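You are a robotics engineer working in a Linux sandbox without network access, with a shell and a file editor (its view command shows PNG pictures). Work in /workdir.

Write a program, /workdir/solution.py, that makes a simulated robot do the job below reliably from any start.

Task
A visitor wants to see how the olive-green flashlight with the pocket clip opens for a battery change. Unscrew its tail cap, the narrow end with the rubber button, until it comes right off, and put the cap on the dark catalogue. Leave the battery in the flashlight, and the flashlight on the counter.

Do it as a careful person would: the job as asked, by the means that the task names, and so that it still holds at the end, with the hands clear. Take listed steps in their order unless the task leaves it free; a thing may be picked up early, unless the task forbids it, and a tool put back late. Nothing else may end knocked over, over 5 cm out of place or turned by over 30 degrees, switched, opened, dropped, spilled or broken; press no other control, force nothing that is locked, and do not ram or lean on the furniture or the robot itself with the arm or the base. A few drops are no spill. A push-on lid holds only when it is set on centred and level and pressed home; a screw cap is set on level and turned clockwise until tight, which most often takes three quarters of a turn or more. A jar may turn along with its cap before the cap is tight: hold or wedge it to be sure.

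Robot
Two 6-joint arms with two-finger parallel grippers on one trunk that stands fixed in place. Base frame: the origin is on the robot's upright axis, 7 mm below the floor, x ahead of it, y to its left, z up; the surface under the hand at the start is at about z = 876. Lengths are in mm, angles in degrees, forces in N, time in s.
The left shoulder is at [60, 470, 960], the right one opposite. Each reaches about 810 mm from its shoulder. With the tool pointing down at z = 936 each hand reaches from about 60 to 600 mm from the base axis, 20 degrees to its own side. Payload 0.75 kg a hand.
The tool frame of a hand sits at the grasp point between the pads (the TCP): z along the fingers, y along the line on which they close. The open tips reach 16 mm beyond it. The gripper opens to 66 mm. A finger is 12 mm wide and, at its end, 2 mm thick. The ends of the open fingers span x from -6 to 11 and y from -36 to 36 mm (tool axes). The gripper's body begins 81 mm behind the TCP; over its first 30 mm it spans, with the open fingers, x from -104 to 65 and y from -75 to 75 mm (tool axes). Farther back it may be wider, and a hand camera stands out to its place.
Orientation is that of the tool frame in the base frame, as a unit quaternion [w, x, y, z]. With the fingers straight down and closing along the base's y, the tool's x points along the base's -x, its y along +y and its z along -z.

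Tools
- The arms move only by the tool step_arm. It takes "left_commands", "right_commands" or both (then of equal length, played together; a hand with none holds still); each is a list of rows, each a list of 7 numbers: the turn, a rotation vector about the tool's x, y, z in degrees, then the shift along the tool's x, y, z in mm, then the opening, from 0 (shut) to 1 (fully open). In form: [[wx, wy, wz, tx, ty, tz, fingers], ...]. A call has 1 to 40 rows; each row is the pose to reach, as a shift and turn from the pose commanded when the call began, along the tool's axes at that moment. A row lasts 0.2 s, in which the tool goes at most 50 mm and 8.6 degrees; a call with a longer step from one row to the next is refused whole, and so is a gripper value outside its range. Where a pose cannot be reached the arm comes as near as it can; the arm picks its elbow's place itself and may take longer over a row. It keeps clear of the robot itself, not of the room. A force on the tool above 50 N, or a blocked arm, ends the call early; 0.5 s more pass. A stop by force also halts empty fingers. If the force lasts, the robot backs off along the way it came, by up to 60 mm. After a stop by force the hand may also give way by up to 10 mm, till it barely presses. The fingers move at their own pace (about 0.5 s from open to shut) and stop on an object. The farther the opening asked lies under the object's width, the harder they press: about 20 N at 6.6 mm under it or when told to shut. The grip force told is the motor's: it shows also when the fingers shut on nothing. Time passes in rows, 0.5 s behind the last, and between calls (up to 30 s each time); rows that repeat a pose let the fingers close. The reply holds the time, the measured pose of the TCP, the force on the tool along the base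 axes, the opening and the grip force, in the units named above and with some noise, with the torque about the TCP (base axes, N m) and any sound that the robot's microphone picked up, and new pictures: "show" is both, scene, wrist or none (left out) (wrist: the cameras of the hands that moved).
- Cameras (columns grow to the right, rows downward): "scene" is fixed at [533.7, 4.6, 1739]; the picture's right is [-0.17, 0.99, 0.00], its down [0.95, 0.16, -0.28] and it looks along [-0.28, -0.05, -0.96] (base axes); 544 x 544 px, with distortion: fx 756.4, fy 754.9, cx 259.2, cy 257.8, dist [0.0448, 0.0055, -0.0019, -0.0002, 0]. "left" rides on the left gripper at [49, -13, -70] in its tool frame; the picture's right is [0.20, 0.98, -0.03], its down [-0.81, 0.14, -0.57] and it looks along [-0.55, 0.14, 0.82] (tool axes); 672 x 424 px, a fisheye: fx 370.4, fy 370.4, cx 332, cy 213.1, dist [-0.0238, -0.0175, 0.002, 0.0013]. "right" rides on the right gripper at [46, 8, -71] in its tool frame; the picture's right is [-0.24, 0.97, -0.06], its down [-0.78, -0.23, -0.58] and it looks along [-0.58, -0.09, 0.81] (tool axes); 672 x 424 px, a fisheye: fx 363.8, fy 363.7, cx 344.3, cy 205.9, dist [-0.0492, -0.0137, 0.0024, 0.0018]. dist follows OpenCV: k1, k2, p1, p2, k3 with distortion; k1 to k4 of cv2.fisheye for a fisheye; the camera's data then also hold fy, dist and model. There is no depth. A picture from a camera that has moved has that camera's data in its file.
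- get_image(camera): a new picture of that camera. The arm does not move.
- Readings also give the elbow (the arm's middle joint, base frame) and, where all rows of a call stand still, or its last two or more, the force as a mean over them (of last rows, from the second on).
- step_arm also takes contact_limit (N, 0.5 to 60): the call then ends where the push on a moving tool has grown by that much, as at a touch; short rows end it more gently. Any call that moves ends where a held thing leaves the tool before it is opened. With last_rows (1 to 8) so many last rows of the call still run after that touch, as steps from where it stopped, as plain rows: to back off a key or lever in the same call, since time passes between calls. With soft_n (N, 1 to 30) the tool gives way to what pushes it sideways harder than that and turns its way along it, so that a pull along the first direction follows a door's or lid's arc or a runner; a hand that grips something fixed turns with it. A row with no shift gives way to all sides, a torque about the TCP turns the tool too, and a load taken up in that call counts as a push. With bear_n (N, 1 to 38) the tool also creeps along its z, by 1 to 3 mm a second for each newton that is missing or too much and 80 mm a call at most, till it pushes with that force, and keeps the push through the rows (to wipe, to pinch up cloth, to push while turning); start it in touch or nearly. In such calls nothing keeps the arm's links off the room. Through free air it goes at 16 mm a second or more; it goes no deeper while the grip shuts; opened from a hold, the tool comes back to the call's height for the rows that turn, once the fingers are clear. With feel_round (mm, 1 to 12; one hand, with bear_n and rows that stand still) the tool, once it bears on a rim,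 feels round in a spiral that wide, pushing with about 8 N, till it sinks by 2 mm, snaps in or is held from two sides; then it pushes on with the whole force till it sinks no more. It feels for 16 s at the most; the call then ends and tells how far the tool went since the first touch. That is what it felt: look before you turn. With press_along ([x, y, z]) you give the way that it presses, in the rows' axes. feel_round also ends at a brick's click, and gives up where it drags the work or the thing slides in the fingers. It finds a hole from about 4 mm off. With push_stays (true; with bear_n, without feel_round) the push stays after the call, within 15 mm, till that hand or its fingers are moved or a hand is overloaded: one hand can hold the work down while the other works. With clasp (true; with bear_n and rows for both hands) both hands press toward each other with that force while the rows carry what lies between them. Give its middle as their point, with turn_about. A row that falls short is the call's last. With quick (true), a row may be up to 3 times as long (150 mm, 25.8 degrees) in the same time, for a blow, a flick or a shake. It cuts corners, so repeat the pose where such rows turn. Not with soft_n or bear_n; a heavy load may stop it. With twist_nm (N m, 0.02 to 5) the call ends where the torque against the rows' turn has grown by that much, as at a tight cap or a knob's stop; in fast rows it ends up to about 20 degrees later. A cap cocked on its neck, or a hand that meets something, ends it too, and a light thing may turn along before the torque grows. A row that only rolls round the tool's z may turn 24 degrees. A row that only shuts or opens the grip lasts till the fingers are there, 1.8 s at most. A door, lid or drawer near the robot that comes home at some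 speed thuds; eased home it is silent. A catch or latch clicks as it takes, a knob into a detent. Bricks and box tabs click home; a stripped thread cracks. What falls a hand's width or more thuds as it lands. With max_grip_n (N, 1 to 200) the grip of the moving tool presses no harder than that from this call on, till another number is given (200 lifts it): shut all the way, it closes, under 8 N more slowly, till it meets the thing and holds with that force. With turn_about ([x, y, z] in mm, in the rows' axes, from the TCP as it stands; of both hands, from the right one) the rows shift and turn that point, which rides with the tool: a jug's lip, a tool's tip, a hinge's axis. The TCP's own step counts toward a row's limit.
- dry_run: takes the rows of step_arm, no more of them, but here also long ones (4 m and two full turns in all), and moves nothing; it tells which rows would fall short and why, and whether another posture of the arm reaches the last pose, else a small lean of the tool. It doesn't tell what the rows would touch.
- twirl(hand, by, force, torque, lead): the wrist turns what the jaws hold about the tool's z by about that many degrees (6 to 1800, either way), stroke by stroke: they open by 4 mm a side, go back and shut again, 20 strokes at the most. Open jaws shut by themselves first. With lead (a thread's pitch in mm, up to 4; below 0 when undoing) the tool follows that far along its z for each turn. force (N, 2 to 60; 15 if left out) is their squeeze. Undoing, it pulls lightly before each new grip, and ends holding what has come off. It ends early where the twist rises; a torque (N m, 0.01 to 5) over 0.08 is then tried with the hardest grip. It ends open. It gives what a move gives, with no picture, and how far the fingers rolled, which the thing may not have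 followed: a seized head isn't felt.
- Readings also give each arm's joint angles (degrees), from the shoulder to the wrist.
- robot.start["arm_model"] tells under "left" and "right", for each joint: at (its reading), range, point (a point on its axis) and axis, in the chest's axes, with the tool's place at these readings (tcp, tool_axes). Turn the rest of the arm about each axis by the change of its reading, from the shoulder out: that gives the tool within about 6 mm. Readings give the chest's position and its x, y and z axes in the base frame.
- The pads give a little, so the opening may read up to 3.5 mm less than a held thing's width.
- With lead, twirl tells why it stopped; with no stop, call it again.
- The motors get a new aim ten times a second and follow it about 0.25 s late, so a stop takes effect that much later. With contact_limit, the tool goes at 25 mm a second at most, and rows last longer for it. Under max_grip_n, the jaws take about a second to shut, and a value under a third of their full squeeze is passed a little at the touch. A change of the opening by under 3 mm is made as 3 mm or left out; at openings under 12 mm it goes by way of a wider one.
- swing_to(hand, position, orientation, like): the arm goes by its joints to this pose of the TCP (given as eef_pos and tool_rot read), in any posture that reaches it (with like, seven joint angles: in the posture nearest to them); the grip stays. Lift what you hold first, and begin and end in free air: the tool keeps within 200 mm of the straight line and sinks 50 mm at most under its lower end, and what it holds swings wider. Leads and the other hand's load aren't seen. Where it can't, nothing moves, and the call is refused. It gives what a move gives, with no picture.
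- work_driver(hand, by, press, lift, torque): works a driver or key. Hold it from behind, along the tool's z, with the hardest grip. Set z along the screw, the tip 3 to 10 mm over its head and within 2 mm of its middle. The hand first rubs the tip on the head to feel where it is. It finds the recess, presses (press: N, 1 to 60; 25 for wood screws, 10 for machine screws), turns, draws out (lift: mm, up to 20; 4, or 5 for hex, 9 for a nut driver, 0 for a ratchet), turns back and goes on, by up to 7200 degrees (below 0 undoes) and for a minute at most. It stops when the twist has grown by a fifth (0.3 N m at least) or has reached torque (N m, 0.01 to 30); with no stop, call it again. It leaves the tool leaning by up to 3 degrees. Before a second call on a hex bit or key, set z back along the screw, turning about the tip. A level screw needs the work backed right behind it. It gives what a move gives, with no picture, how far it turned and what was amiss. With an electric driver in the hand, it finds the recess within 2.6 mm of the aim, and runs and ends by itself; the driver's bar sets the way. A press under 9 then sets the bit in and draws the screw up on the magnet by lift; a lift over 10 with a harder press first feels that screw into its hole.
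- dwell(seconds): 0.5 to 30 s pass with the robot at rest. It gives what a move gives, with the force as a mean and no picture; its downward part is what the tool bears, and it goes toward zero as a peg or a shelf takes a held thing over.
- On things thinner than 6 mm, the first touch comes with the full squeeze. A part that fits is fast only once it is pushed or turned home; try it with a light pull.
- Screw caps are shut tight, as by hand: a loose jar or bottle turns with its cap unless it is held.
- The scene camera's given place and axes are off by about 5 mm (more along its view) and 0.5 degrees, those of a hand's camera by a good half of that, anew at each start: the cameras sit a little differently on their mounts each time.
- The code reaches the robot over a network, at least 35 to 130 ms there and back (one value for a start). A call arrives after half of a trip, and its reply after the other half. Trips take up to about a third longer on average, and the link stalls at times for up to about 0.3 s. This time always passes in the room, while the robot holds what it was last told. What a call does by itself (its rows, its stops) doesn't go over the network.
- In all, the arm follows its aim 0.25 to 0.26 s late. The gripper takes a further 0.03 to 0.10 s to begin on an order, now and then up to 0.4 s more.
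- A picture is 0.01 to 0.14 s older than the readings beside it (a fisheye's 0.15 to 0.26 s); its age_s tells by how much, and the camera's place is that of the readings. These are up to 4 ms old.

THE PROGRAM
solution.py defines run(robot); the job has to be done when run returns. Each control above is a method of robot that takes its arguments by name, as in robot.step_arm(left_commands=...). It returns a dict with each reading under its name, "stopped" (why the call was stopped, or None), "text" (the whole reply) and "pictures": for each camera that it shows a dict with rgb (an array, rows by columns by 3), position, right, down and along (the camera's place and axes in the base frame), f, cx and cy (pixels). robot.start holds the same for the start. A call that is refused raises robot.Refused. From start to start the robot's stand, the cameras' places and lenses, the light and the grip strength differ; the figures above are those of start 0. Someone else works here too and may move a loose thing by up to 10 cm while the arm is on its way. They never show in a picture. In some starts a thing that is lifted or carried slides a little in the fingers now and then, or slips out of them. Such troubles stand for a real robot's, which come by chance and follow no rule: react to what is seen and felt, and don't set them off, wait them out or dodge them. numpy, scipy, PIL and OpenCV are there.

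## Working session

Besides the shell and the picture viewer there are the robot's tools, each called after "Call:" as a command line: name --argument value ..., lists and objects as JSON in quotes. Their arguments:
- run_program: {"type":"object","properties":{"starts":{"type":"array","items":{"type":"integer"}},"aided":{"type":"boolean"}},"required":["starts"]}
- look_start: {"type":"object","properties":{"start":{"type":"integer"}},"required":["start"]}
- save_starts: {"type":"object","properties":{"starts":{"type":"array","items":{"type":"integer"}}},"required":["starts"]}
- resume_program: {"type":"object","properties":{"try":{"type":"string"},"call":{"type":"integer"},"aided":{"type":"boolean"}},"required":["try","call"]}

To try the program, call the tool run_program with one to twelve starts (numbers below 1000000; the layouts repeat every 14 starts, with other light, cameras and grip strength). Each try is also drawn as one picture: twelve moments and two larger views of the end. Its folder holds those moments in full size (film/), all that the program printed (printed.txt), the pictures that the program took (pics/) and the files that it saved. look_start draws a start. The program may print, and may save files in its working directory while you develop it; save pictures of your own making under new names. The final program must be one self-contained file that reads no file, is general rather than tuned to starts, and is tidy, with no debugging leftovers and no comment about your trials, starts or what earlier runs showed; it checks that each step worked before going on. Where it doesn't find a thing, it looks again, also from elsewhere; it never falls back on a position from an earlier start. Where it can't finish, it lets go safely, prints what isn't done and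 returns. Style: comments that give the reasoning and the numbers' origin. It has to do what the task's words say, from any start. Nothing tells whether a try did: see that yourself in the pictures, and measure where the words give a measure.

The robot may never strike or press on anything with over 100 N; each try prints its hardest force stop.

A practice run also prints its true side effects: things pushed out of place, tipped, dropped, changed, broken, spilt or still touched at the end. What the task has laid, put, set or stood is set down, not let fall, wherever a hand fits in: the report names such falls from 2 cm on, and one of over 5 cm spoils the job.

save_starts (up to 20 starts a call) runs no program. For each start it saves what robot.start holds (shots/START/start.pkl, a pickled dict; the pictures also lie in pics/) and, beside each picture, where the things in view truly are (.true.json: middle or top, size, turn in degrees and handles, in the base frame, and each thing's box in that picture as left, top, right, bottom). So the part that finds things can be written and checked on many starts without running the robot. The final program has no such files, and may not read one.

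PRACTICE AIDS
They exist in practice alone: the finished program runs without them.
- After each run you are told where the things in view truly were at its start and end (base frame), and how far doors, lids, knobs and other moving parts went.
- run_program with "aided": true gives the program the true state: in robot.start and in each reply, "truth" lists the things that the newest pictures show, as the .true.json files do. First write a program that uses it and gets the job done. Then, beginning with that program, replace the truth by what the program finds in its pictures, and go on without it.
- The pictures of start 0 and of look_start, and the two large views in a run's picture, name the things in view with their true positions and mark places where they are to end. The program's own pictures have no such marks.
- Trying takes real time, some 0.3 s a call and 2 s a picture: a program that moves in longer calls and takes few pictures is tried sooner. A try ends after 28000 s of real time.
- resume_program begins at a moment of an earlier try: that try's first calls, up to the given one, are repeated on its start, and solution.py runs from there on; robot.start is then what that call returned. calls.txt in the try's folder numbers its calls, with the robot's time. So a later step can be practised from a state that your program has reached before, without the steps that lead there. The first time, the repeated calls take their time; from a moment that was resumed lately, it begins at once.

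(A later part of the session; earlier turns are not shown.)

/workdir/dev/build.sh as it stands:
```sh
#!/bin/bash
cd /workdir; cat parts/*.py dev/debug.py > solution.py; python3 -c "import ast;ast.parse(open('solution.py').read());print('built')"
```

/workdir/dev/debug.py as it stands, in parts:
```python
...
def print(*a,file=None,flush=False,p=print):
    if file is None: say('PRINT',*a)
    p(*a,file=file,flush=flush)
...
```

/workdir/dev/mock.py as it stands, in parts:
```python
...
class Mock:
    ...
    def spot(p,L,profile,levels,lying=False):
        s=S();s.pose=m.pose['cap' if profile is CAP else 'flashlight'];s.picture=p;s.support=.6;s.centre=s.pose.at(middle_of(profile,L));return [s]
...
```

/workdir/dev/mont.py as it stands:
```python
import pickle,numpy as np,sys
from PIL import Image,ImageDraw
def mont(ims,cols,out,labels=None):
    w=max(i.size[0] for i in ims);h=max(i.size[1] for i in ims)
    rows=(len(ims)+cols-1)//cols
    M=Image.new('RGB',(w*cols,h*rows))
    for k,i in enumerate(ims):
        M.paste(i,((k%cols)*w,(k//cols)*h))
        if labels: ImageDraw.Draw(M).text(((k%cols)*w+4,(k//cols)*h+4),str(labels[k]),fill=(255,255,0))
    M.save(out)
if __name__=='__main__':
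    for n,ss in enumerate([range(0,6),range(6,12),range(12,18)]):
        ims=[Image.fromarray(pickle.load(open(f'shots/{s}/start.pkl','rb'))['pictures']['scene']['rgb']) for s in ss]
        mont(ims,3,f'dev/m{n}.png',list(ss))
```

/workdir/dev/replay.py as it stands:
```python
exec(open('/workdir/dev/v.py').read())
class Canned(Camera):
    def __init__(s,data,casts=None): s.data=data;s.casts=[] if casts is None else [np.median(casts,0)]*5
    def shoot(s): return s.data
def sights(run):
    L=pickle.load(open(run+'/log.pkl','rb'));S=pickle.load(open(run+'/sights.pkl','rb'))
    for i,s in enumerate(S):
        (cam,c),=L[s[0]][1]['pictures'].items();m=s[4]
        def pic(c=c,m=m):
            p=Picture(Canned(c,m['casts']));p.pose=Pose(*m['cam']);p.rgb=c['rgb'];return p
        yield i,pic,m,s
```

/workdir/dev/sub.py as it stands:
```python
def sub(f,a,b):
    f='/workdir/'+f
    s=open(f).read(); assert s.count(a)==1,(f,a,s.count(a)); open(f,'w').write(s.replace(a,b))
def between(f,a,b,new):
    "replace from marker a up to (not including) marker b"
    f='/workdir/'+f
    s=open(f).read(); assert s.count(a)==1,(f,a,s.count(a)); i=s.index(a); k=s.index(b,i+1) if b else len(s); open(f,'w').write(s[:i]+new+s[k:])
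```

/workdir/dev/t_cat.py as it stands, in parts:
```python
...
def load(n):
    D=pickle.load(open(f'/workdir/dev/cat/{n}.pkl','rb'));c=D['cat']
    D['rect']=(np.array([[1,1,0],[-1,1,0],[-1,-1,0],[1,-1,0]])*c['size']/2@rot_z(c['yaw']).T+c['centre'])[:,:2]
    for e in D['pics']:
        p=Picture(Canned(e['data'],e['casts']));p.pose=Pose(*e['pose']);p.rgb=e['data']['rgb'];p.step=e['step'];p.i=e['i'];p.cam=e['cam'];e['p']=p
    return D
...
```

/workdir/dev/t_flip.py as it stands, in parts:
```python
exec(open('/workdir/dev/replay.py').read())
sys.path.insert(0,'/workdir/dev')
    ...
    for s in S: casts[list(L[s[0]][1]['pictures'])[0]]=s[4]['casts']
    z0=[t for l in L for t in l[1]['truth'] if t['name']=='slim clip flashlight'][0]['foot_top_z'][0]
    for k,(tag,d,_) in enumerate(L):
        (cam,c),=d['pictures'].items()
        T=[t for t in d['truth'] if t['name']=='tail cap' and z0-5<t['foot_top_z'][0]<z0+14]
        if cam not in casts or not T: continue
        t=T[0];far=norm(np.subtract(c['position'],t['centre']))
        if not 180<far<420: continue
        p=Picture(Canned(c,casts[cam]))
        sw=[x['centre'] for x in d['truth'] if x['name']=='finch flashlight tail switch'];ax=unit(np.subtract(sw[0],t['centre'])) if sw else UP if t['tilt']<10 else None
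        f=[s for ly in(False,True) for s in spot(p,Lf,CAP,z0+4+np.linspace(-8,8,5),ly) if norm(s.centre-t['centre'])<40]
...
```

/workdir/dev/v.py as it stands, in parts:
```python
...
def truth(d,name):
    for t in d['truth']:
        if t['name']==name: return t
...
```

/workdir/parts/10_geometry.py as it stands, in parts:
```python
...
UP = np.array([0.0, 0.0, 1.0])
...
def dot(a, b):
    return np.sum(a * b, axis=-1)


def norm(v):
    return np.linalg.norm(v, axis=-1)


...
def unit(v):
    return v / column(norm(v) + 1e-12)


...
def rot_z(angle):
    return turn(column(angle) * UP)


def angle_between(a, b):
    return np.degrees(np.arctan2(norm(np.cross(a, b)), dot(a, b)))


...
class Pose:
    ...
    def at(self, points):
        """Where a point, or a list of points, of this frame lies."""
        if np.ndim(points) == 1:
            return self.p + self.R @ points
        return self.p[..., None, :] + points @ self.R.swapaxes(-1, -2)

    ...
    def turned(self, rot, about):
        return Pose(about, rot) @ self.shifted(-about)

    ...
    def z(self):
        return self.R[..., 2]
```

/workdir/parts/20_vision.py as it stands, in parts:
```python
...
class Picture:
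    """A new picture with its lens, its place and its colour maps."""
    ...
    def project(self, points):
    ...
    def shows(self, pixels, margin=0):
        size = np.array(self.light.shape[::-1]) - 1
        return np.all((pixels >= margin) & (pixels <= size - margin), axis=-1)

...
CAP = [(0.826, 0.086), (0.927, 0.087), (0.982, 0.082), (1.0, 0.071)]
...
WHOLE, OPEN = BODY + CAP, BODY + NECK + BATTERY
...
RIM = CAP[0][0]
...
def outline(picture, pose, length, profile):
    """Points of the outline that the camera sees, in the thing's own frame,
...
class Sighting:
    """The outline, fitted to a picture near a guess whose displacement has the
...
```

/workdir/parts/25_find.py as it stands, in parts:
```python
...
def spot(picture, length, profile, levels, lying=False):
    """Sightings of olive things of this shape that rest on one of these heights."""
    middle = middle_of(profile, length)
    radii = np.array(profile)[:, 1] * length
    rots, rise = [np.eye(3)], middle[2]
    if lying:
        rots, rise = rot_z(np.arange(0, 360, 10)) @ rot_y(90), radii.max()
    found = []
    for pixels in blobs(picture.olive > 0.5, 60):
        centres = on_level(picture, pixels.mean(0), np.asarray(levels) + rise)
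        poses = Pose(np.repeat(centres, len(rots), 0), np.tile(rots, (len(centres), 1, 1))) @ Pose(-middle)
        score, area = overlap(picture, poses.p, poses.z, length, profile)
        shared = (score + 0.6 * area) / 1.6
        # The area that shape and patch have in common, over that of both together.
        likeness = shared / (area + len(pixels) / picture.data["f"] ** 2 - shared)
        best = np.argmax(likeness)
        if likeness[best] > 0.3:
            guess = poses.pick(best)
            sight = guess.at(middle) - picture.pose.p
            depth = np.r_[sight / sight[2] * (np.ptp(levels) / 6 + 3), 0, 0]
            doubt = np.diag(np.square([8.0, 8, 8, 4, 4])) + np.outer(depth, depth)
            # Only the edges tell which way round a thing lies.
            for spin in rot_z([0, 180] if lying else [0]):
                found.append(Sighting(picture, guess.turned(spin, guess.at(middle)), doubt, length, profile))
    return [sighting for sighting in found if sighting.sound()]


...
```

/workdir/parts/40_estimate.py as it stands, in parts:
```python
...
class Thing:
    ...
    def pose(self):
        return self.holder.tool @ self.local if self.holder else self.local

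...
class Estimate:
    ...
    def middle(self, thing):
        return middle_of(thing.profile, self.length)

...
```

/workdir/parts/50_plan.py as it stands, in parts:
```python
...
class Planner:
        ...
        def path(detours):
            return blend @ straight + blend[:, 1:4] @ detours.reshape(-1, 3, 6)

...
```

```bash
cd /workdir && ls runs | tail -30 | tr '\n' ' '; cat dev/v.py | head -20; cat > dev/t_cap.py <<'EOF'
# collects pictures of the loose cap into one small pickle
exec(open('/workdir/dev/replay.py').read())
out=[]
for run in sys.argv[1:]:
    try: L=pickle.load(open(run+'/log.pkl','rb'));S=pickle.load(open(run+'/sights.pkl','rb'));Lf=S[12][4]['length']
    except Exception as e: print('skip',run); continue
    if 'truth' not in L[0][1] or not L[0][1]['truth']: continue
    casts={}
    for s in S: casts[list(L[s[0]][1]['pictures'])[0]]=s[4]['casts']
    z0=[t for l in L for t in l[1]['truth'] if t['name']=='slim clip flashlight'][0]['foot_top_z'][0]
    for k,(tag,d,_) in enumerate(L):
        (cam,c),=d['pictures'].items()
        T=[t for t in d['truth'] if t['name']=='tail cap' and z0-5<t['foot_top_z'][0]<z0+14]
        if cam not in casts or not T or cam=='scene': continue
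        t=T[0];far=norm(np.subtract(c['position'],t['centre']))
        if not 120<far<420: continue
        p=Picture(Canned(c,casts[cam]))
        if not p.shows(p.project(np.array(t['centre'])),45): continue
        sw=[x['centre'] for x in d['truth'] if x['name']=='finch flashlight tail switch'];ax=unit(np.subtract(sw[0],t['centre'])) if sw else None
        out.append(dict(run=run[5:],k=k,c=c,casts=casts[cam],t=t,ax=ax,z0=z0,Lf=Lf,far=far))
print(len(out),sum(o['t']['tilt']>30 for o in out))
pickle.dump(out,open('/workdir/dev/caps.pkl','wb'))
EOF
OMP_NUM_THREADS=1 python3 dev/t_cap.py runs/031_start*/ runs/030_start*/ runs/02[45]_start*/ 2>&1 | tail -3
```

```text
027_start20 027_start28 027_start35 028_start14 028_start15 028_start16 028_start18 028_start19 028_start20 028_start28 028_start35 029_start3010 029_start3011 029_start3012 029_start3013 029_start3015 029_start3017 030_start16 030_start18 030_start29 030_start31 030_start32 030_start35 030_start38 031_start16 031_start18 031_start32 031_start34 031_start37 031_start40 import sys,glob,pickle,json,time; sys.path.insert(0,'/workdir/dev')
from mont import mont,Image
for _f in sorted(glob.glob('/workdir/parts/[1-8]*.py')): exec(compile(open(_f).read(),_f,'exec'))
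np.set_printoptions(precision=1,suppress=True,linewidth=170)
def truth(d,name):
    for t in d['truth']:
        if t['name']==name: return t
def draw(pic,pose,L,profile=None,crop=True,size=260,olive=False):
    profile=profile or WHOLE
    im=(255*(pic.rgb/255.)**0.55).astype(np.uint8)
    if olive: im=np.dstack([(pic.olive*255).astype(np.uint8)]*3)
    pts,n=outline(pic,pose,L,profile);px=pic.project(pose.at(pts))
    if crop and len(px):
        c=(px.min(0)+px.max(0))/2;h=(px.max(0)-px.min(0)).max()/2+14;k=size/(2*h)
        im=cv2.warpAffine(im,np.array([[k,0,-(c[0]-h)*k],[0,k,-(c[1]-h)*k]]),(size,size));px=(px-c+h)*k
    im=im.copy()
    for u in px: cv2.circle(im,tuple(int(round(x)) for x in u),1,(255,0,0),-1)
    return Image.fromarray(im)
151 38
```

```bash
cd /workdir && ls -la dev/caps.pkl && cat > dev/t_cap2.py <<'EOF'
exec(open('/workdir/dev/replay.py').read())
D=pickle.load(open('/workdir/dev/caps.pkl','rb'))[::int(sys.argv[1]) if len(sys.argv)>1 else 1]
ims=[];lab=[];res={}
for o in D:
    p=Picture(Canned(o['c'],o['casts']));t=o['t'];Lf=o['Lf'];c=o['c']
    f=[s for ly in(False,True) for s in spot(p,Lf,CAP,o['z0']+4+np.linspace(-8,8,5),ly) if norm(s.centre-t['centre'])<40 and s.support>0.5]
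    b=max(f,key=lambda s:s.quality) if f else None
    kind='lying' if t['tilt']>30 else 'up' if o['ax'] is None or o['ax'][2]>0 else 'down'
    r='none' if not b else 'stance' if abs(angle_between(b.pose.z,UP)-t['tilt'])>30 else 'flip' if o['ax'] is not None and angle_between(b.pose.z,o['ax'])>30 else 'ok'
    res[kind,r]=res.get((kind,r),0)+1
    if r!='ok' and len(ims)<48:
        m=p.project(np.array(t['centre'])) if not b else p.project(b.centre);h=50*200/o['far'];z=150/(2*h);A=np.array([[z,0,-(m[0]-h)*z],[0,z,-(m[1]-h)*z]])
        im=cv2.warpAffine((255*(c['rgb']/255.)**0.55).astype(np.uint8),A,(150,150))
        for s in ([b] if b else []):
            for u in (p.project(s.pose.at(outline(p,s.pose,Lf,CAP)[0]))-m+h)*z: cv2.circle(im,tuple(int(round(x)) for x in u),0,(255,0,0) if s.pose.z[2]>.7 else (0,255,255),-1)
        ims+=[Image.fromarray(im),Image.fromarray(cv2.warpAffine(np.uint8(p.olive*255),A,(150,150))).convert('RGB')];lab+=[f"{o['run'][:3]}_{o['run'][9:-1]} {o['k']}",f'{kind} {r} {o["far"]:.0f}']
print(sorted(res.items()))
if ims: mont(ims[:48],8,'/workdir/dev/m0.png',lab)
EOF
time OMP_NUM_THREADS=1 python3 dev/t_cap2.py 5 2>&1 | tail -3
```

```text
-rw-r--r-- 1 agent agent 129199139 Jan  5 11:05 dev/caps.pkl
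[(('lying', 'flip'), 1), (('lying', 'none'), 3), (('lying', 'ok'), 3), (('up', 'none'), 14), (('up', 'stance'), 10)]
real	0m18.006s
user	0m17.739s
sys	0m0.221s
```

View /workdir/dev/m0.png

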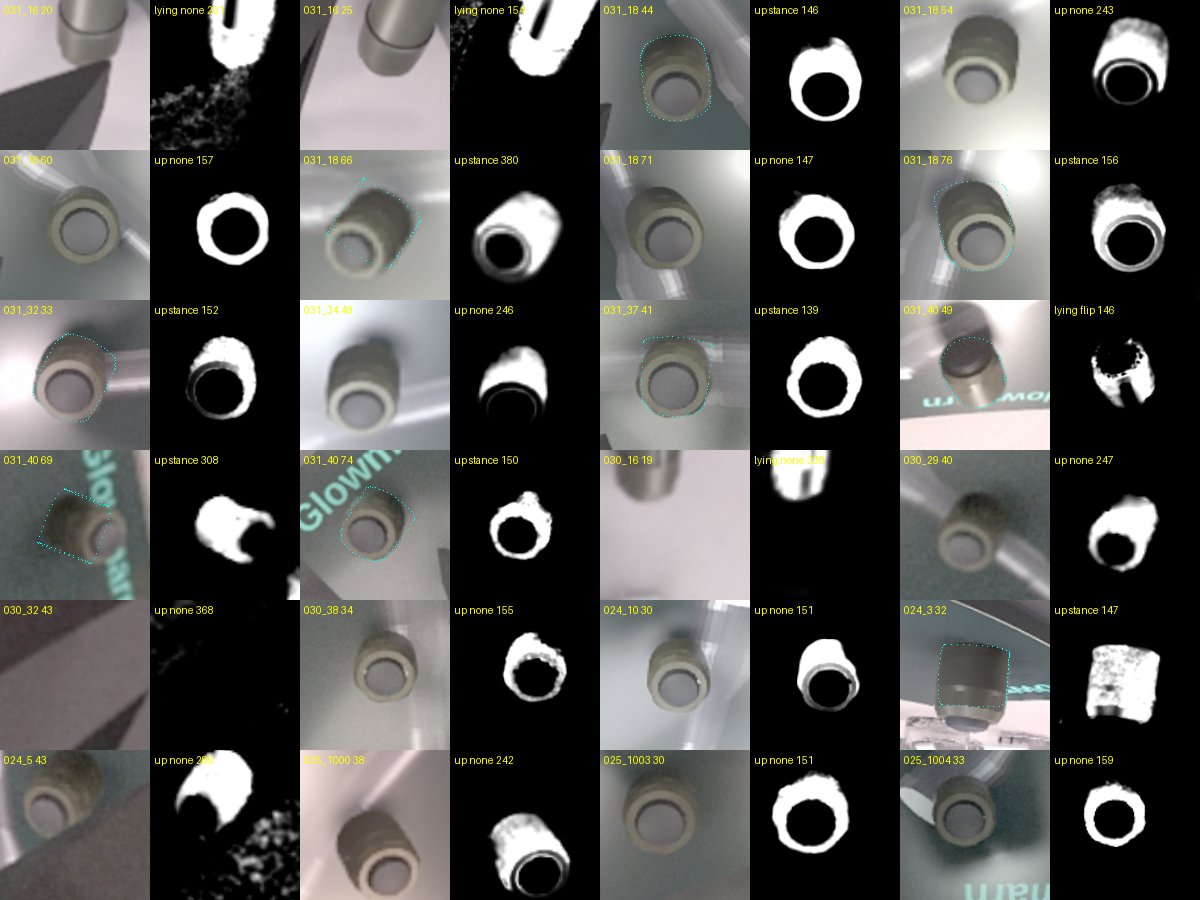

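```bash
cd /workdir && python3 - <<'EOF'
exec(open('dev/sub.py').read())
sub('parts/25_find.py',"""    rots, rise = [np.eye(3)], middle[2]
""","""    rots, rise = [np.eye(3)], middle[2] - (RIM * length if profile is CAP else 0)
""")
EOF
time OMP_NUM_THREADS=1 python3 dev/t_cap2.py 2 2>&1 | tail -3
```

```text
[(('lying', 'flip'), 4), (('lying', 'none'), 4), (('lying', 'ok'), 10), (('up', 'none'), 4), (('up', 'ok'), 53), (('up', 'stance'), 1)]
real	0m37.879s
user	0m37.674s
sys	0m0.255s
```

View /workdir/dev/m0.png

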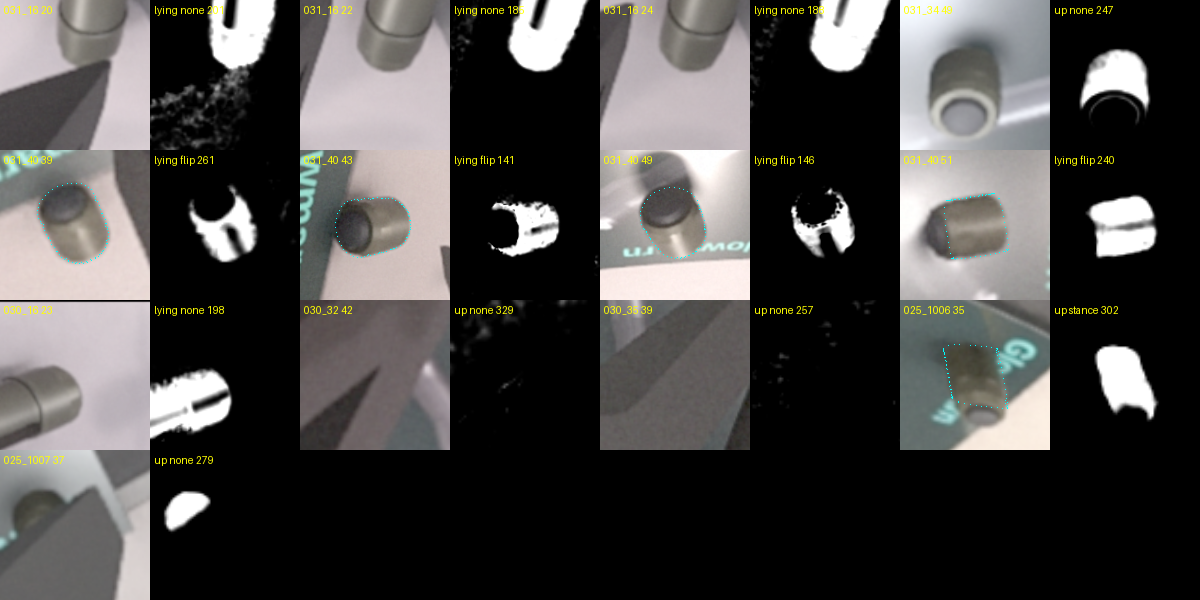

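```bash
cd /workdir && cat > dev/t_cap3.py <<'EOF'
exec(open('/workdir/dev/replay.py').read())
D=[o for o in pickle.load(open('/workdir/dev/caps.pkl','rb')) if o['t']['tilt']>30]
ims=[];lab=[]
for o in D:
    p=Picture(Canned(o['c'],o['casts']));t=o['t'];Lf=o['Lf'];c=o['c']
    f=[s for ly in(True,) for s in spot(p,Lf,CAP,o['z0']+4+np.linspace(-8,8,5),ly) if norm(s.centre-t['centre'])<40]
    if not f: continue
    b=max(f,key=lambda s:s.quality)
    m=p.project(b.centre);h=40*200/o['far'];z=200/(2*h);A=np.array([[z,0,-(m[0]-h)*z],[0,z,-(m[1]-h)*z]])
    im=cv2.warpAffine((255*(c['rgb']/255.)**0.55).astype(np.uint8),A,(200,200))
    P=lambda x:tuple(int(round(v)) for v in (p.project(x)-m+h)*z)
    if o['ax'] is not None: cv2.circle(im,P(b.centre+o['ax']*18),3,(0,255,0),-1)
    cv2.circle(im,P(b.centre+b.pose.z*16),3,(255,0,0),-1)
    ims+=[Image.fromarray(im)];lab+=[f"{o['run'][9:-1]} {o['k']} "+' '.join(f"{'?' if o['ax'] is None else '+' if dot(s.pose.z,o['ax'])>0 else '-'}{s.support:.2f}/{s.cover:.2f}" for s in f)]
print(len(ims))
mont(ims[:30],6,'/workdir/dev/m0.png',lab)
EOF
time OMP_NUM_THREADS=1 python3 dev/t_cap3.py 2>&1 | tail -3
```

```text
29
real	0m17.318s
user	0m17.142s
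sys	0m0.141s
```

View /workdir/dev/m0.png

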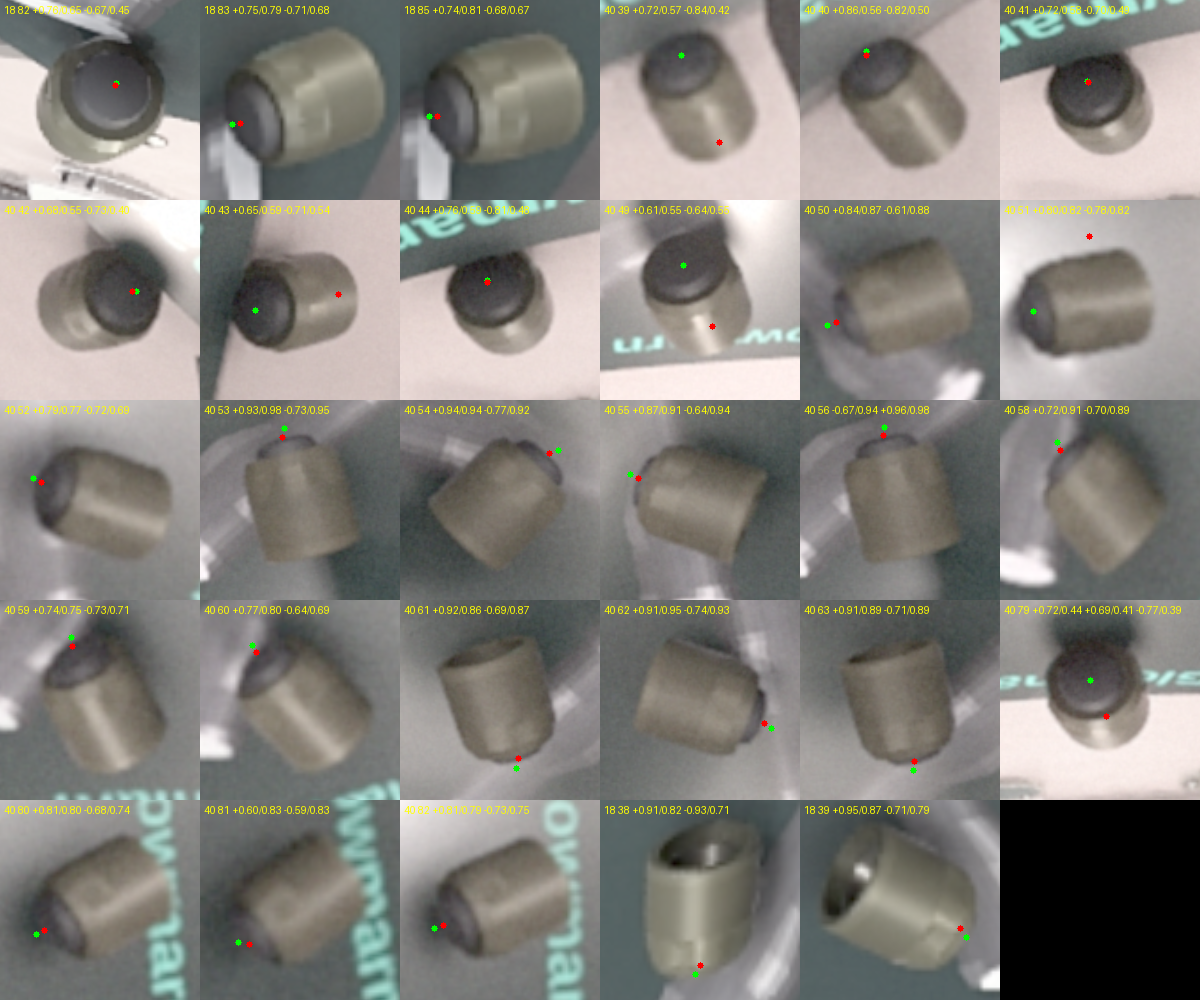

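```bash
cd /workdir && cat > dev/t_cap4.py <<'EOF'
exec(open('/workdir/dev/replay.py').read())
for run in sys.argv[1:]:
    L=pickle.load(open(run+'/log.pkl','rb'));S=pickle.load(open(run+'/sights.pkl','rb'));Lf=S[12][4]['length']
    casts={}
    for s in S: casts[list(L[s[0]][1]['pictures'])[0]]=s[4]['casts']
    z0=[t for l in L for t in l[1]['truth'] if t['name']=='slim clip flashlight'][0]['foot_top_z'][0]
    for k,(tag,d,_) in enumerate(L):
        (cam,c),=d['pictures'].items()
        t=truth(d,'slim clip flashlight');cp=truth(d,'tail cap')
        if cam not in casts or cam=='scene' or not t or not cp or t['tilt']<70 or t['foot_top_z'][0]>z0+14: continue
        ax=unit(np.subtract(cp['centre'],t['centre']))
        p=Picture(Canned(c,casts[cam]))
        f=[s for s in spot(p,Lf,WHOLE,z0+4+np.linspace(-8,8,5),True) if norm(s.centre-t['centre'])<50]
        print(run[5:],k,' '.join(f"{'+' if dot(s.pose.z,ax)>0 else '-'}{s.support:.2f}/{s.cover:.2f}" for s in f))
EOF
OMP_NUM_THREADS=1 python3 dev/t_cap4.py runs/031_start16 runs/031_start34 runs/030_start16 runs/030_start38 2>&1 | tail -30
```

```text
031_start16 20 +0.36/0.54 -0.44/0.51
031_start16 21 +0.63/0.74 -0.38/0.67
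031_start16 22 +0.97/0.71 -0.34/0.71
031_start16 23 +0.88/0.80
031_start16 24 +0.98/0.69 -0.50/0.71
031_start16 25 +0.91/0.65 -0.46/0.68 +0.73/0.61
030_start16 19 -0.33/0.56 +0.75/0.53
030_start16 21 +0.55/0.43
030_start16 22 +0.86/0.80
030_start16 23 +0.70/0.70 -0.34/0.66
030_start16 24 +0.84/0.80 -0.40/0.74
030_start16 25 +0.37/0.67 -0.53/0.66 +0.96/0.86
```

```bash
cd /workdir && cat dev/hackbuild.py; cat dev/debug.py | head -80; tail -25 runs/031_start16/printed.txt | cut -c1-220
```

```text
import sys,pickle,os
ev=eval(sys.argv[1])
E={round(sum(c['f']*c['cx'] for c in pickle.load(open(f'/workdir/shots/{n}/start.pkl','rb'))['pictures'].values())):e for n,e in ev.items()}
assert len(E)==len(ev)
os.system('/workdir/dev/build.sh')
open('/workdir/solution.py','a').write(f'\nEVENTS={E}\n'+open('/workdir/dev/hack.py').read())


# ======== dev only
import pickle,time,traceback
np.set_printoptions(linewidth=200,formatter={'float':lambda x:f'{round(float(x),1)+0:g}'})
DBG=dict(log=[],out=open('dbg.txt','w'),truth=[],clock=0,n=0,sights=[],t0=time.time())
def say(*a): print(f"[{DBG['n']} {DBG['clock']:.0f}s]",*a,file=DBG['out'],flush=True)
class Spy:
    def __init__(s,r): s.r=r;s.start=r.start;s.Refused=r.Refused
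    def __getattr__(s,n):
        def f(**k):
            DBG['n']+=1
            d=getattr(s.r,n)(**k)
            DBG['clock']=d.get('clock',DBG['clock'])
            if n=='get_image':
                DBG['log'].append((str(DBG['n']),d,None));DBG['truth']=d.get('truth',[])
            elif d['stopped'] or 'sound' in d['text'] or 'short' in d['text']: say('!!',n,d['stopped'],[l for l in d['text'].split('\n') if not l.startswith(('left_','right_','chest','clock'))])
            return d
        return f
def tru(name,near=None):
    c=[t for t in DBG['truth'] if t['name']==name]
    if near is not None: c=[t for t in c if norm(np.array(t['centre'])-near)<160]
    return c[0] if c else None
def wrap(cls,name,after=None,before=None):
    f=getattr(cls,name)
    def g(self,*a,**k):
        if before: before(self,*a,**k)
        r=f(self,*a,**k)
        if after: after(self,r,*a,**k)
        return r
    setattr(cls,name,g)
wrap(Arm,'_read',lambda a,r,reply:setattr(a,'force',np.array(reply.get(a.side+'_mean force',reply[a.side+'_wrist_force']))))
def _sight(s,r,picture,guess,doubt,*a,**k): DBG.setdefault('fits',[]).append((s,guess,doubt))
wrap(Sighting,'__init__',_sight)
def _take(e,r,thing,s,**k):
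    if r: DBG['taken']=s
wrap(Estimate,'take_in',_take)
def _see0(e,thing,view): DBG['guess']=thing.pose;DBG['fits']=[];DBG['taken']=None
def _see(e,r,thing,view):
    fits=DBG['fits'];s=DBG['taken'] or fits[0][0];t=tru('slim clip flashlight' if thing is e.body else 'tail cap',thing.pose.at(e.middle(thing)))
    c=thing.pose.at(UP*e.length*(0.412 if thing is e.body else 0.913))
    say(f"  see#{len(DBG['sights'])} {view.arm.side[0]} {thing.name[:3]} {'ok' if r else 'NO'}{[f[0] for f in fits].index(s)} {s.support:.2f}/{s.cover:.2f} inn",displacement(DBG['guess'],s.middle,s.pose).round(),f'L {e.length:.1f} tilt {angle_between(thing.pose.z,UP):.0f}',*(('err',(c-t['centre']).round(),t['tilt']) if t else ()))
    pts,n=outline(s.picture,s.pose,s.length,s.profile)
    g,d=fits[0][1:]
    DBG['sights'].append(([i for i,l in enumerate(DBG['log']) if any(c is view.data for c in l[1]['pictures'].values())][0],s.picture.project(s.pose.at(pts)) if len(pts) else np.zeros((0,2)),bool(r),s.support,
       dict(cam=(view.pose.p,view.pose.R),guess=(g.p,g.R),doubt=d,length=s.length,profile=[k for k in ('WHOLE','OPEN','CAP') if globals()[k] is s.profile][0],casts=list(view.arm.camera.casts),fit=(s.pose.p,s.pose.R),own=thing.holder is view.arm,held=thing.holder is not None)))
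wrap(Estimate,'look',_see,_see0)
wrap(Workplace,'notice',lambda j,r,t,*a,**k: say('  notice',t.name,r,j.estimate.centre(t).round(),t.pose.z))
def _cr(*a,f=cover_round):
    r=f(*a);say('  cover_round',r,len(DBG['log'])-1,a[1]);return r
cover_round=_cr
def print(*a,file=None,flush=False,p=print):
    if file is None: say('PRINT',*a)
    p(*a,file=file,flush=flush)
wrap(Arm,'settle',lambda a,r,q,*x,**k: say('  settle',a.side[0],(a.tool.inverse()@a.tool_at(q)).p,'q',a.joints.round()))
wrap(Arm,'fingers',lambda a,r,w: say('  fingers',a.side[0],round(w),'->',a.width,'F',a.force))
wrap(Arm,'creep',lambda a,r,s: say('  creep',a.tool.p,a.force,a.width))
wrap(Job,'go',lambda j,r,a,*x,**k: say(' go',a.side[0],a.tool.p.round(),'q',a.joints.round()))
wrap(Planner,'grip',lambda p,r,a,*x,**k: say(' grip',a.side[0],f'cost {r[1]:.1f} lean {angle_between(r[0].z,-UP):.0f} az {bearing(r[0].R[:,1]):.0f}'))
wrap(Planner,'landing',lambda p,r,a,*x,**k: say(' landing',a.side[0],r[0].p.round(),f'cost {r[1]:.1f} lean {angle_between(r[0].z,-UP):.0f}'))
wrap(Planner,'meeting',lambda p,r,*x,**k: say(' meeting',r[0].p.round(),f'tilt {angle_between(r[0].z,UP):.0f} lean {angle_between(r[1].z,-UP):.0f}'))
for _n in 'survey confirm fetch pass_on unscrew lay_cap take_back stand set_down recover fetch_cap check search withdraw'.split():
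    if hasattr(Job,_n): wrap(Job,_n,None,lambda j,*a,_n=_n,**k: say(_n.upper()))
_run=run
def run(robot):
    try: _run(Spy(robot))
    except Exception: say(traceback.format_exc());print('EXC',traceback.format_exc()[-200:])
    finally:
        say('real',round(time.time()-DBG['t0']),'cpu',round(time.process_time()))
        pickle.dump(DBG['log'],open('log.pkl','wb'));pickle.dump(DBG['sights'],open('sights.pkl','wb'))
wrap(Workplace,'trace_catalogue',lambda j,r,c,since=0: say('  trace',c.name,since,*(() if r is None else (r.mean(0).round(),f'{cover_share(r,j.length):.2f}'))))
Mishap: the left hand has lost what it held.
Mishap: the flashlight is not where it was.
Mishap: no clear way for the right arm.
Mishap: the left arm stopped (stopped in row 8 (left hand): the held thing left the tool; the commanded pose is now the measured one).
Mishap: the cap is nowhere to be seen.
Mishap: the cap is nowhere to be seen.
Mishap: the cap is nowhere to be seen.
Mishap: the cap is nowhere to be seen.
Mishap: the cap is nowhere to be seen.
Mishap: the cap is nowhere to be seen.
Mishap: the cap is nowhere to be seen.
Not done: the cap does not stand on the catalogue.
```

```bash
cd /workdir && python3 - <<'EOF'
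exec(open('dev/sub.py').read())
sub('parts/25_find.py',"""            # Only the edges tell which way round a thing lies.
            for spin in rot_z([0, 180] if lying else [0]):
                found.append(Sighting(picture, guess.turned(spin, guess.at(middle)), doubt, length, profile))
""","""            # Which way round a thing lies shows in its edges, or in the button's lack of olive.
            ways = [Sighting(picture, guess.turned(spin, guess.at(middle)), doubt, length, profile)
                    for spin in rot_z([0, 180] if lying else [0])]
            found.append(max(ways, key=lambda way: way.support + 2 * way.cover))
""")
EOF
OMP_NUM_THREADS=1 python3 dev/t_cap2.py 2 2>&1 | tail -1
grep -n "" runs/031_start16/dbg.txt | sed -n '/PASS_ON/,$p' | grep -v "settle\|trace" | awk '/PASS_ON/{n++} n>=2' | head -70 | cut -c1-190
```

```text
[(('lying', 'flip'), 2), (('lying', 'none'), 4), (('lying', 'ok'), 12), (('up', 'none'), 4), (('up', 'ok'), 53), (('up', 'stance'), 1)]
78:[82 129s] PASS_ON
79:[82 129s]  meeting [331 -101 1103] tilt 59 lean 87
80:[84 143s]  go l [354 -27 1146] q [79 33 66 -97 82 159]
81:[85 143s]   see#15 l fla ok2 0.50/0.47 inn [4 -8 -3 -1 -3] L 148.6 tilt 59 err [3 2 -1] 59
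82:[85 143s] PRINT Mishap: no clear way for the right arm.
83:[85 143s] RECOVER
84:[86 145s]   fingers l 0 -> 22.3 F [-3.7 23.8 -4.8]
85:[87 146s]   fingers r 66 -> 65.9 F [0.5 -0.6 -4.7]
86:[87 146s] PASS_ON
87:[87 146s]  meeting [350 -29 1090] tilt 48 lean 88
88:[88 149s]  go l [351 41 1148] q [78 24 83 -99 88 154]
89:[89 149s]   see#16 l fla ok0 0.39/0.45 inn [0 -1 0 0 0] L 148.6 tilt 47 err [3 3 0] 47
90:[90 156s]  go r [394 -85 1157] q [32 28 44 50 99 -44]
91:[92 159s]   see#17 r fla ok0 0.59/0.55 inn [-15 0 -3 -2 -3] L 148.5 tilt 47 err [2 3 2] 47
92:[94 164s]   see#18 r fla ok0 0.72/0.79 inn [6 -4 -2 -2 0] L 148.4 tilt 47 err [3 4 3] 47
93:[96 168s]   see#19 r fla ok0 0.57/0.60 inn [1 -4 0 -1 -1] L 148.7 tilt 47 err [4 4 3] 47
95:[100 173s]   see#20 r fla ok0 0.55/0.63 inn [3 -4 0 0 0] L 148.3 tilt 47 err [6 5 3] 47
97:[104 178s]   see#21 r fla ok0 0.54/0.58 inn [2 -3 -2 0 0] L 148.4 tilt 47 err [8 6 3] 47
99:[106 182s]   fingers r 0 -> 26.3 F [3 1.6 5.5]
100:[108 184s]   fingers l 44 -> 44.2 F [-0.2 -4.3 -1.6]
101:[110 188s]   fingers l 66 -> 65.9 F [-0.7 16.2 -1.2]
102:[111 188s]   see#22 l fla ok0 0.55/0.44 inn [0 -2 -2 1 0] L 148.3 tilt 47 err [8 4 1] 47
103:[111 188s] UNSCREW
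104:[113 198s]  go l [388 120 1224] q [30 17 47 44 96 -143]
105:[115 205s]   see#23 l fla ok0 0.93/0.89 inn [-5 -4 -4 0 0] L 148.1 tilt 47 err [9 4 1] 47
106:[117 210s]   see#24 l fla ok0 0.63/0.70 inn [1 0 -2 0 -1] L 147.9 tilt 47 err [8 4 1] 47
107:[119 214s]   see#25 l fla ok0 0.71/0.64 inn [1 -1 1 -1 0] L 147.9 tilt 47 err [8 4 1] 47
109:[122 218s]   see#26 l fla ok0 0.61/0.57 inn [-1 1 -2 0 0] L 148.1 tilt 47 err [7 4 1] 47
111:[129 228s]   fingers l 0 -> 24.4 F [1.9 -1.5 -1.2]
112:[134 243s]   fingers l 44 -> 44.4 F [3.9 -3.4 0.6]
113:[136 251s]   see#27 l fla ok0 0.70/0.63 inn [0 0 2 0 0] L 148.0 tilt 47 err [7 4 1] 47
115:[138 254s]   fingers l 0 -> 24.6 F [12.6 -9.4 6.4]
116:[143 268s]   fingers l 44 -> 44.5 F [-4.4 1.8 -6.3]
117:[145 277s]   see#28 l fla ok0 0.68/0.63 inn [0 2 0 0 0] L 148.1 tilt 47 err [7 4 1] 47
119:[147 280s]   fingers l 0 -> 24.4 F [-3 2.8 1.3]
120:[149 290s]  landing l [298 763 989] cost 1.4 lean 0
121:[152 295s]   see#29 l fla ok0 0.75/0.70 inn [0 0 -1 -1 0] L 148.1 tilt 48 err [7 3 1] 48
122:[152 295s] LAY_CAP
123:[152 295s]  landing l [298 763 989] cost 1.4 lean 0
124:[153 299s] !! step_arm stopped in row 8 (left hand): the held thing left the tool; the commanded pose is now the measured one ["left joints allow a turn about the tool's z of: [300.0, -4
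125:[154 300s] PRINT Mishap: the left arm stopped (stopped in row 8 (left hand): the held thing left the tool; the commanded pose is now the measured one).
126:[154 300s] RECOVER
127:[155 301s]   fingers l 0 -> 0.0 F [0.5 -0.2 4.8]
128:[156 302s]   fingers r 0 -> 26.3 F [-2.4 -2.2 0.2]
129:[158 305s]   fingers l 44 -> 44.0 F [-6.7 2.7 -4.8]
130:[160 309s]   fingers l 66 -> 65.9 F [-17.8 3.2 -20.8]
131:[160 309s] TAKE_BACK
132:[160 309s]  grip l cost 0.1 lean 0 az 158
133:[161 312s]  go l [382 99 1193] q [32 16 56 44 89 119]
134:[162 312s]   see#30 l fla ok0 0.72/0.79 inn [-4 -3 -3 0 1] L 148.0 tilt 48 err [7 3 1] 48
136:[164 314s]   see#31 l fla ok0 0.69/0.81 inn [3 1 -1 -1 -1] L 147.8 tilt 48 err [7 2 2] 48
138:[171 324s]   fingers l 0 -> 25.1 F [14.3 -9.8 5.2]
139:[173 326s]   fingers r 44 -> 44.2 F [6.7 5.7 -0.2]
140:[175 330s]   fingers r 66 -> 65.9 F [-14.4 -9.9 -6.7]
141:[176 330s]   see#32 r fla ok0 0.63/0.64 inn [0 3 -5 4 -2] L 147.6 tilt 45 err [5 -5 4] 40
142:[177 330s]   see#33 l fla ok2 0.72/0.79 inn [2 6 -3 5 -1] L 147.6 tilt 41 err [7 1 1] 40
143:[177 330s] STAND
144:[178 335s]  go r [342 -367 1409] q [20 -16 48 0 91 0]
145:[178 335s]  landing l [127 838 1070] cost 0.5 lean 7
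146:[179 343s]  go l [128 834 1110] q [-79 8 70 -1 109 -5]
147:[180 343s]   see#34 l fla ok0 0.57/0.63 inn [-1 -4 -1 -2 2] L 147.7 tilt 2 err [8 5 3] 4
148:[180 343s] SET_DOWN
150:[183 347s]   creep [126.5 841 1082] [3.6 18.3 8.1] 22.3
151:[184 348s]   creep [126.3 840.9 1079.5] [3 19.1 8] 22.3
152:[185 349s]   creep [126.3 840.6 1077] [3.9 20.8 7.6] 22.3
153:[186 350s]   creep [126.2 840.3 1076.5] [3.2 19 8.6] 22.3
154:[187 351s]   creep [126.3 839.6 1076.3] [2.7 16.8 10.9] 22.3
155:[188 352s]   creep [126.3 838.8 1076.3] [3 16.5 12.5] 22.3
156:[190 355s]   fingers l 44 -> 44.2 F [-0.4 -1.5 -2.9]
157:[192 358s]   fingers l 66 -> 65.9 F [-3.5 -18.2 -13.8]
```

```bash
cd /workdir && grep -l "left the tool\|lost what" runs/*/printed.txt runs/*/dbg.txt 2>/dev/null | cut -d/ -f2 | sort -u | tr '\n' ' '; echo; ls runs | wc -l; sed -n '124p' runs/031_start16/dbg.txt | cut -c1-600; sed -n '150,155p' runs/031_start16/calls.txt | cut -c1-200; cat dev/hack.py; cat dev/sights.py; ls runs/031_start16 runs/031_start16/film
```

```text
028_start15 028_start16 028_start18 028_start20 030_start16 030_start18 030_start31 031_start16 031_start18 031_start34 031_start37 031_start40 
106
[153 299s] !! step_arm stopped in row 8 (left hand): the held thing left the tool; the commanded pose is now the measured one ["left joints allow a turn about the tool's z of: [300.0, -40.0]", 'heard: thud, thud', 'stopped in row 8 (left hand): the held thing left the tool; the commanded pose is now the measured one']
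150 292.9 s step_arm
151 295.1 s step_arm
152 295.2 s get_image
153 299.3 s step_arm
154 300.1 s swing_to
155 301.2 s step_arm

# ======== dev only: injected faults, chosen by the scene camera's f
HACK=dict(event=None,step=None)
for _n in 'fetch pass_on unscrew lay_cap take_back stand set_down fetch_cap check recover'.split():
    wrap(Job,_n,None,lambda j,*a,_n=_n,**k: HACK.update(step=_n,job=j))
def _drop(arm):
    say('** DROP',arm.tool.p,arm.tool.z)
    arm.robot.step_arm(**{arm.side+'_commands':[[0]*6+[0.8]]*4+[[0]*7]*4})
_play0=Arm._play
def _play(arm,aims):
    ev,j=HACK['event'],HACK.get('job')
    if ev and ev[0]=='drop' and arm.holds and HACK['step']==ev[1]:
        thing=j.cap if j.cap.holder is arm else j.body
        if thing.holder is arm:
            h=(arm.tool_at(aims+arm.offset)@thing.local).at(UP*thing.profile[0][0]*j.length)[:,2]-j.home[2]
            hit=np.flatnonzero(h>ev[2] if ev[2]>0 else h<-ev[2])
            if len(hit):
                HACK['event']=None;_play0(arm,aims[:hit[0]+1]);_drop(arm);aims=aims[hit[0]:hit[0]+1] if ev[3] else aims[hit[0]:]
    _play0(arm,aims)
Arm._play=_play
def _moved(j,arm,thing,grip):
    ev=HACK['event']
    if ev and ev[0]=='move':
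        HACK['event']=None;say('** MOVE');thing.local=thing.local.shifted(ev[1]);j.estimate.home.local=j.estimate.home.local.shifted(ev[1])
wrap(Job,'pick_up',None,_moved)
def _movedcat(j):
    ev=HACK['event']
    if ev and ev[0]=='cat':
        HACK['event']=None;say('** MOVE CAT');j.catalogue=j.catalogue+ev[1][:2]
        for p in j.overviews: p.shift=np.array(ev[1])
wrap(Job,'lay_cap',None,_movedcat)
def _fa(picture,centre,*a,f=from_above):
    s=getattr(picture,'shift',0);r=f(picture,centre-s,*a);return (r[0]+s,)+r[1:]
from_above=_fa
def _spun(j):
    ev=HACK['event']
    if ev and ev[0]=='spin':
        HACK['event']=None;say('** SPIN');j.body.local=j.body.local.rolled(ev[1])
wrap(Job,'stand',None,_spun)
_run1=run
def run(robot):
    HACK['event']=EVENTS.get(round(sum(c['f']*c['cx'] for c in robot.start['pictures'].values())));say('event',HACK['event'])
    _run1(robot)
import sys; sys.path.insert(0,'dev')
from mont import *
import cv2
L=pickle.load(open(sys.argv[1]+'/log.pkl','rb'));S=pickle.load(open(sys.argv[1]+'/sights.pkl','rb'))
sel=[int(x) for x in sys.argv[2:]] or range(len(S))
ims=[];lab=[];size=200 if len(sel)>12 else 330
for i in sel:
    k,px,ok,sup=S[i][:4];(cam,c),=L[k][1]['pictures'].items()
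    im=(255*(c['rgb']/255.)**0.55).astype(np.uint8)
    if not len(px): px=np.array([[0,0],[671,423.]])
    m=(px.min(0)+px.max(0))/2;h=(px.max(0)-px.min(0)).max()/2+25;z=size/(2*h)
    im=cv2.warpAffine(im,np.array([[z,0,-(m[0]-h)*z],[0,z,-(m[1]-h)*z]]),(size,size))
    for u in (px-m+h)*z: cv2.circle(im,tuple(int(round(x)) for x in u),1 if size>200 else 0,(255,0,0),-1)
    ims.append(Image.fromarray(im));lab.append(f'{i} p{k} {cam[0]} {ok} {sup:.2f}')
mont(ims,7 if len(sel)>12 else min(4,len(ims)),'dev/m0.png',lab)
runs/031_start16:
calls.txt
dbg.txt
film
film.png
log.pkl
pics
printed.txt
sights.pkl
solution.py

runs/031_start16/film:
00_0s.png
01_36s.png
02_62s.png
03_98s.png
04_149s.png
05_188s.png
06_266s.png
07_343s.png
08_487s.png
09_679s.png
10_758s.png
11_882s.png
```

```bash
cd /workdir && cat > /tmp/a.py <<'EOF'
import sys; sys.path.insert(0,'dev')
from mont import *
r='runs/031_start16'
L=pickle.load(open(r+'/log.pkl','rb'));S=pickle.load(open(r+'/sights.pkl','rb'))
ims=[];lab=[]
for i in (28,29):
    k=S[i][0];(cam,c),=L[k][1]['pictures'].items()
    ims.append(Image.fromarray((255*(c['rgb']/255.)**0.7).astype(np.uint8)));lab.append(str(i))
    d=L[k][1];print(d['left_eef_pos'],[(t['name'],t['centre'],t.get('tilt')) for t in d['truth'] if 'cap' in t['name'] or 'slim' in t['name']])
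mont(ims,2,'dev/m0.png',lab)
EOF
python3 /tmp/a.py; for r in 028_start15 028_start16 028_start18 028_start20 030_start16 030_start18 030_start31 031_start16 031_start18 031_start34 031_start37 031_start40; do echo $r $(grep -c "\*\* DROP" runs/$r/dbg.txt) $(grep -c "PRINT.*\(left the tool\|lost what\)" runs/$r/dbg.txt); done
```

```text
028_start15 1 2
028_start16 1 1
028_start18 1 1
028_start20 1 1
030_start16 1 2
030_start18 1 1
030_start31 1 1
031_start16 1 2
031_start18 1 1
031_start34 1 1
031_start37 1 1
031_start40 1 3Traceback (most recent call last):
  File "/tmp/a.py", line 9, in <module>
    d=L[k][1];print(d['left_eef_pos'],[(t['name'],t['centre'],t.get('tilt')) for t in d['truth'] if 'cap' in t['name'] or 'slim' in t['name']])
                    ~^^^^^^^^^^^^^^^^
KeyError: 'left_eef_pos'
```

View /workdir/dev/m0.png

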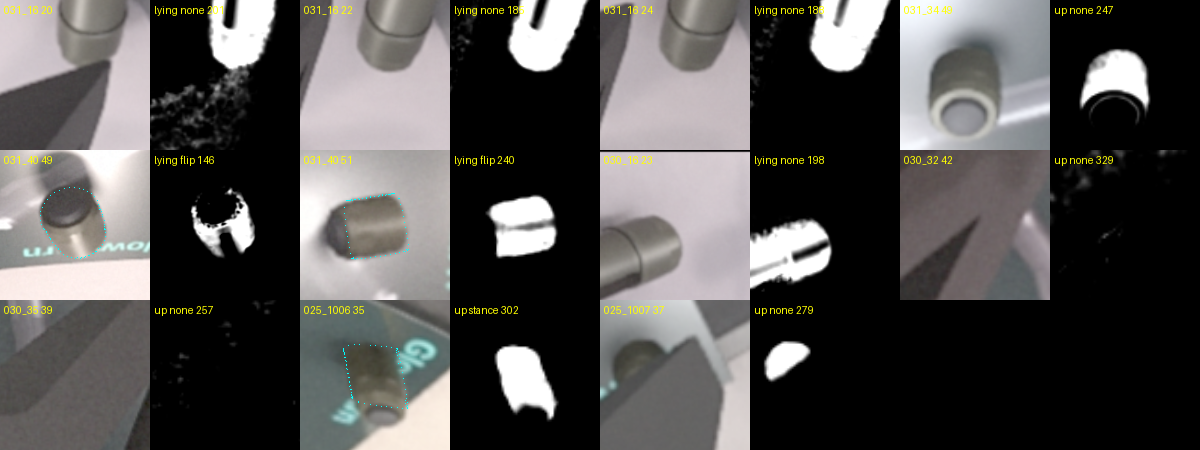

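```bash
cd /workdir && sed -i "s/d\['left_eef_pos'\],//" /tmp/a.py && python3 /tmp/a.py; for r in 028_start15 030_start16 031_start40; do echo == $r; grep -v "settle\|trace" runs/$r/dbg.txt | grep -B4 "PRINT.*\(left the tool\|lost what\)" | tail -n +6 | cut -c1-170; done
```

```text
[('slim clip flashlight', [354.0, 12.0, 1117.0], 47), ('tail cap', [366.0, 66.0, 1168.0], 47)]
[('slim clip flashlight', [354.0, 12.0, 1116.0], 48), ('tail cap', [378.0, 114.0, 1204.0], 47)]
== 028_start15
[54 99s] RECOVER
[55 100s] PRINT Mishap: the right hand has lost what it held.
== 030_start16
--
[108 205s]   see#22 l fla ok1 0.42/0.61 inn [-1 -3 0 -6 1] L 146.8 tilt 26 err [25 -9 -38] 150
[110 207s]   see#23 l fla ok1 0.37/0.76 inn [0 -3 -6 -3 0] L 146.7 tilt 24 err [25 -10 -40] 150
[114 213s]   fingers l 0 -> 28.1 F [1.4 -5.8 0.6]
[115 215s] !! step_arm stopped in row 5 (left hand): the held thing left the tool; the commanded pose is now the measured one ["left joints allow a turn about the tool's 
[116 216s] PRINT Mishap: the left arm stopped (stopped in row 5 (left hand): the held thing left the tool; the commanded pose is now the measured one).
== 031_start40
--
[217 397s]   see#47 r cap ok0 0.58/0.87 inn [0 0 0 0 0] L 135.4 tilt 92 err [4 -4 -4] 91
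[221 403s]   fingers r 0 -> 22.4 F [18.2 9.6 0.1]
[222 406s] !! step_arm stopped in row 7 (right hand): the held thing left the tool; the commanded pose is now the measured one ["right joints allow a turn about the tool'
[223 406s] !! swing_to stopped (right hand): the held thing left the tool; the commanded pose is now the measured one ['stopped (right hand): the held thing left the tool
[223 406s] PRINT Mishap: the right arm stopped (stopped in row 7 (right hand): the held thing left the tool; the commanded pose is now the measured one).
[223 406s] RECOVER
[224 408s] PRINT Mishap: the right hand has lost what it held.
```

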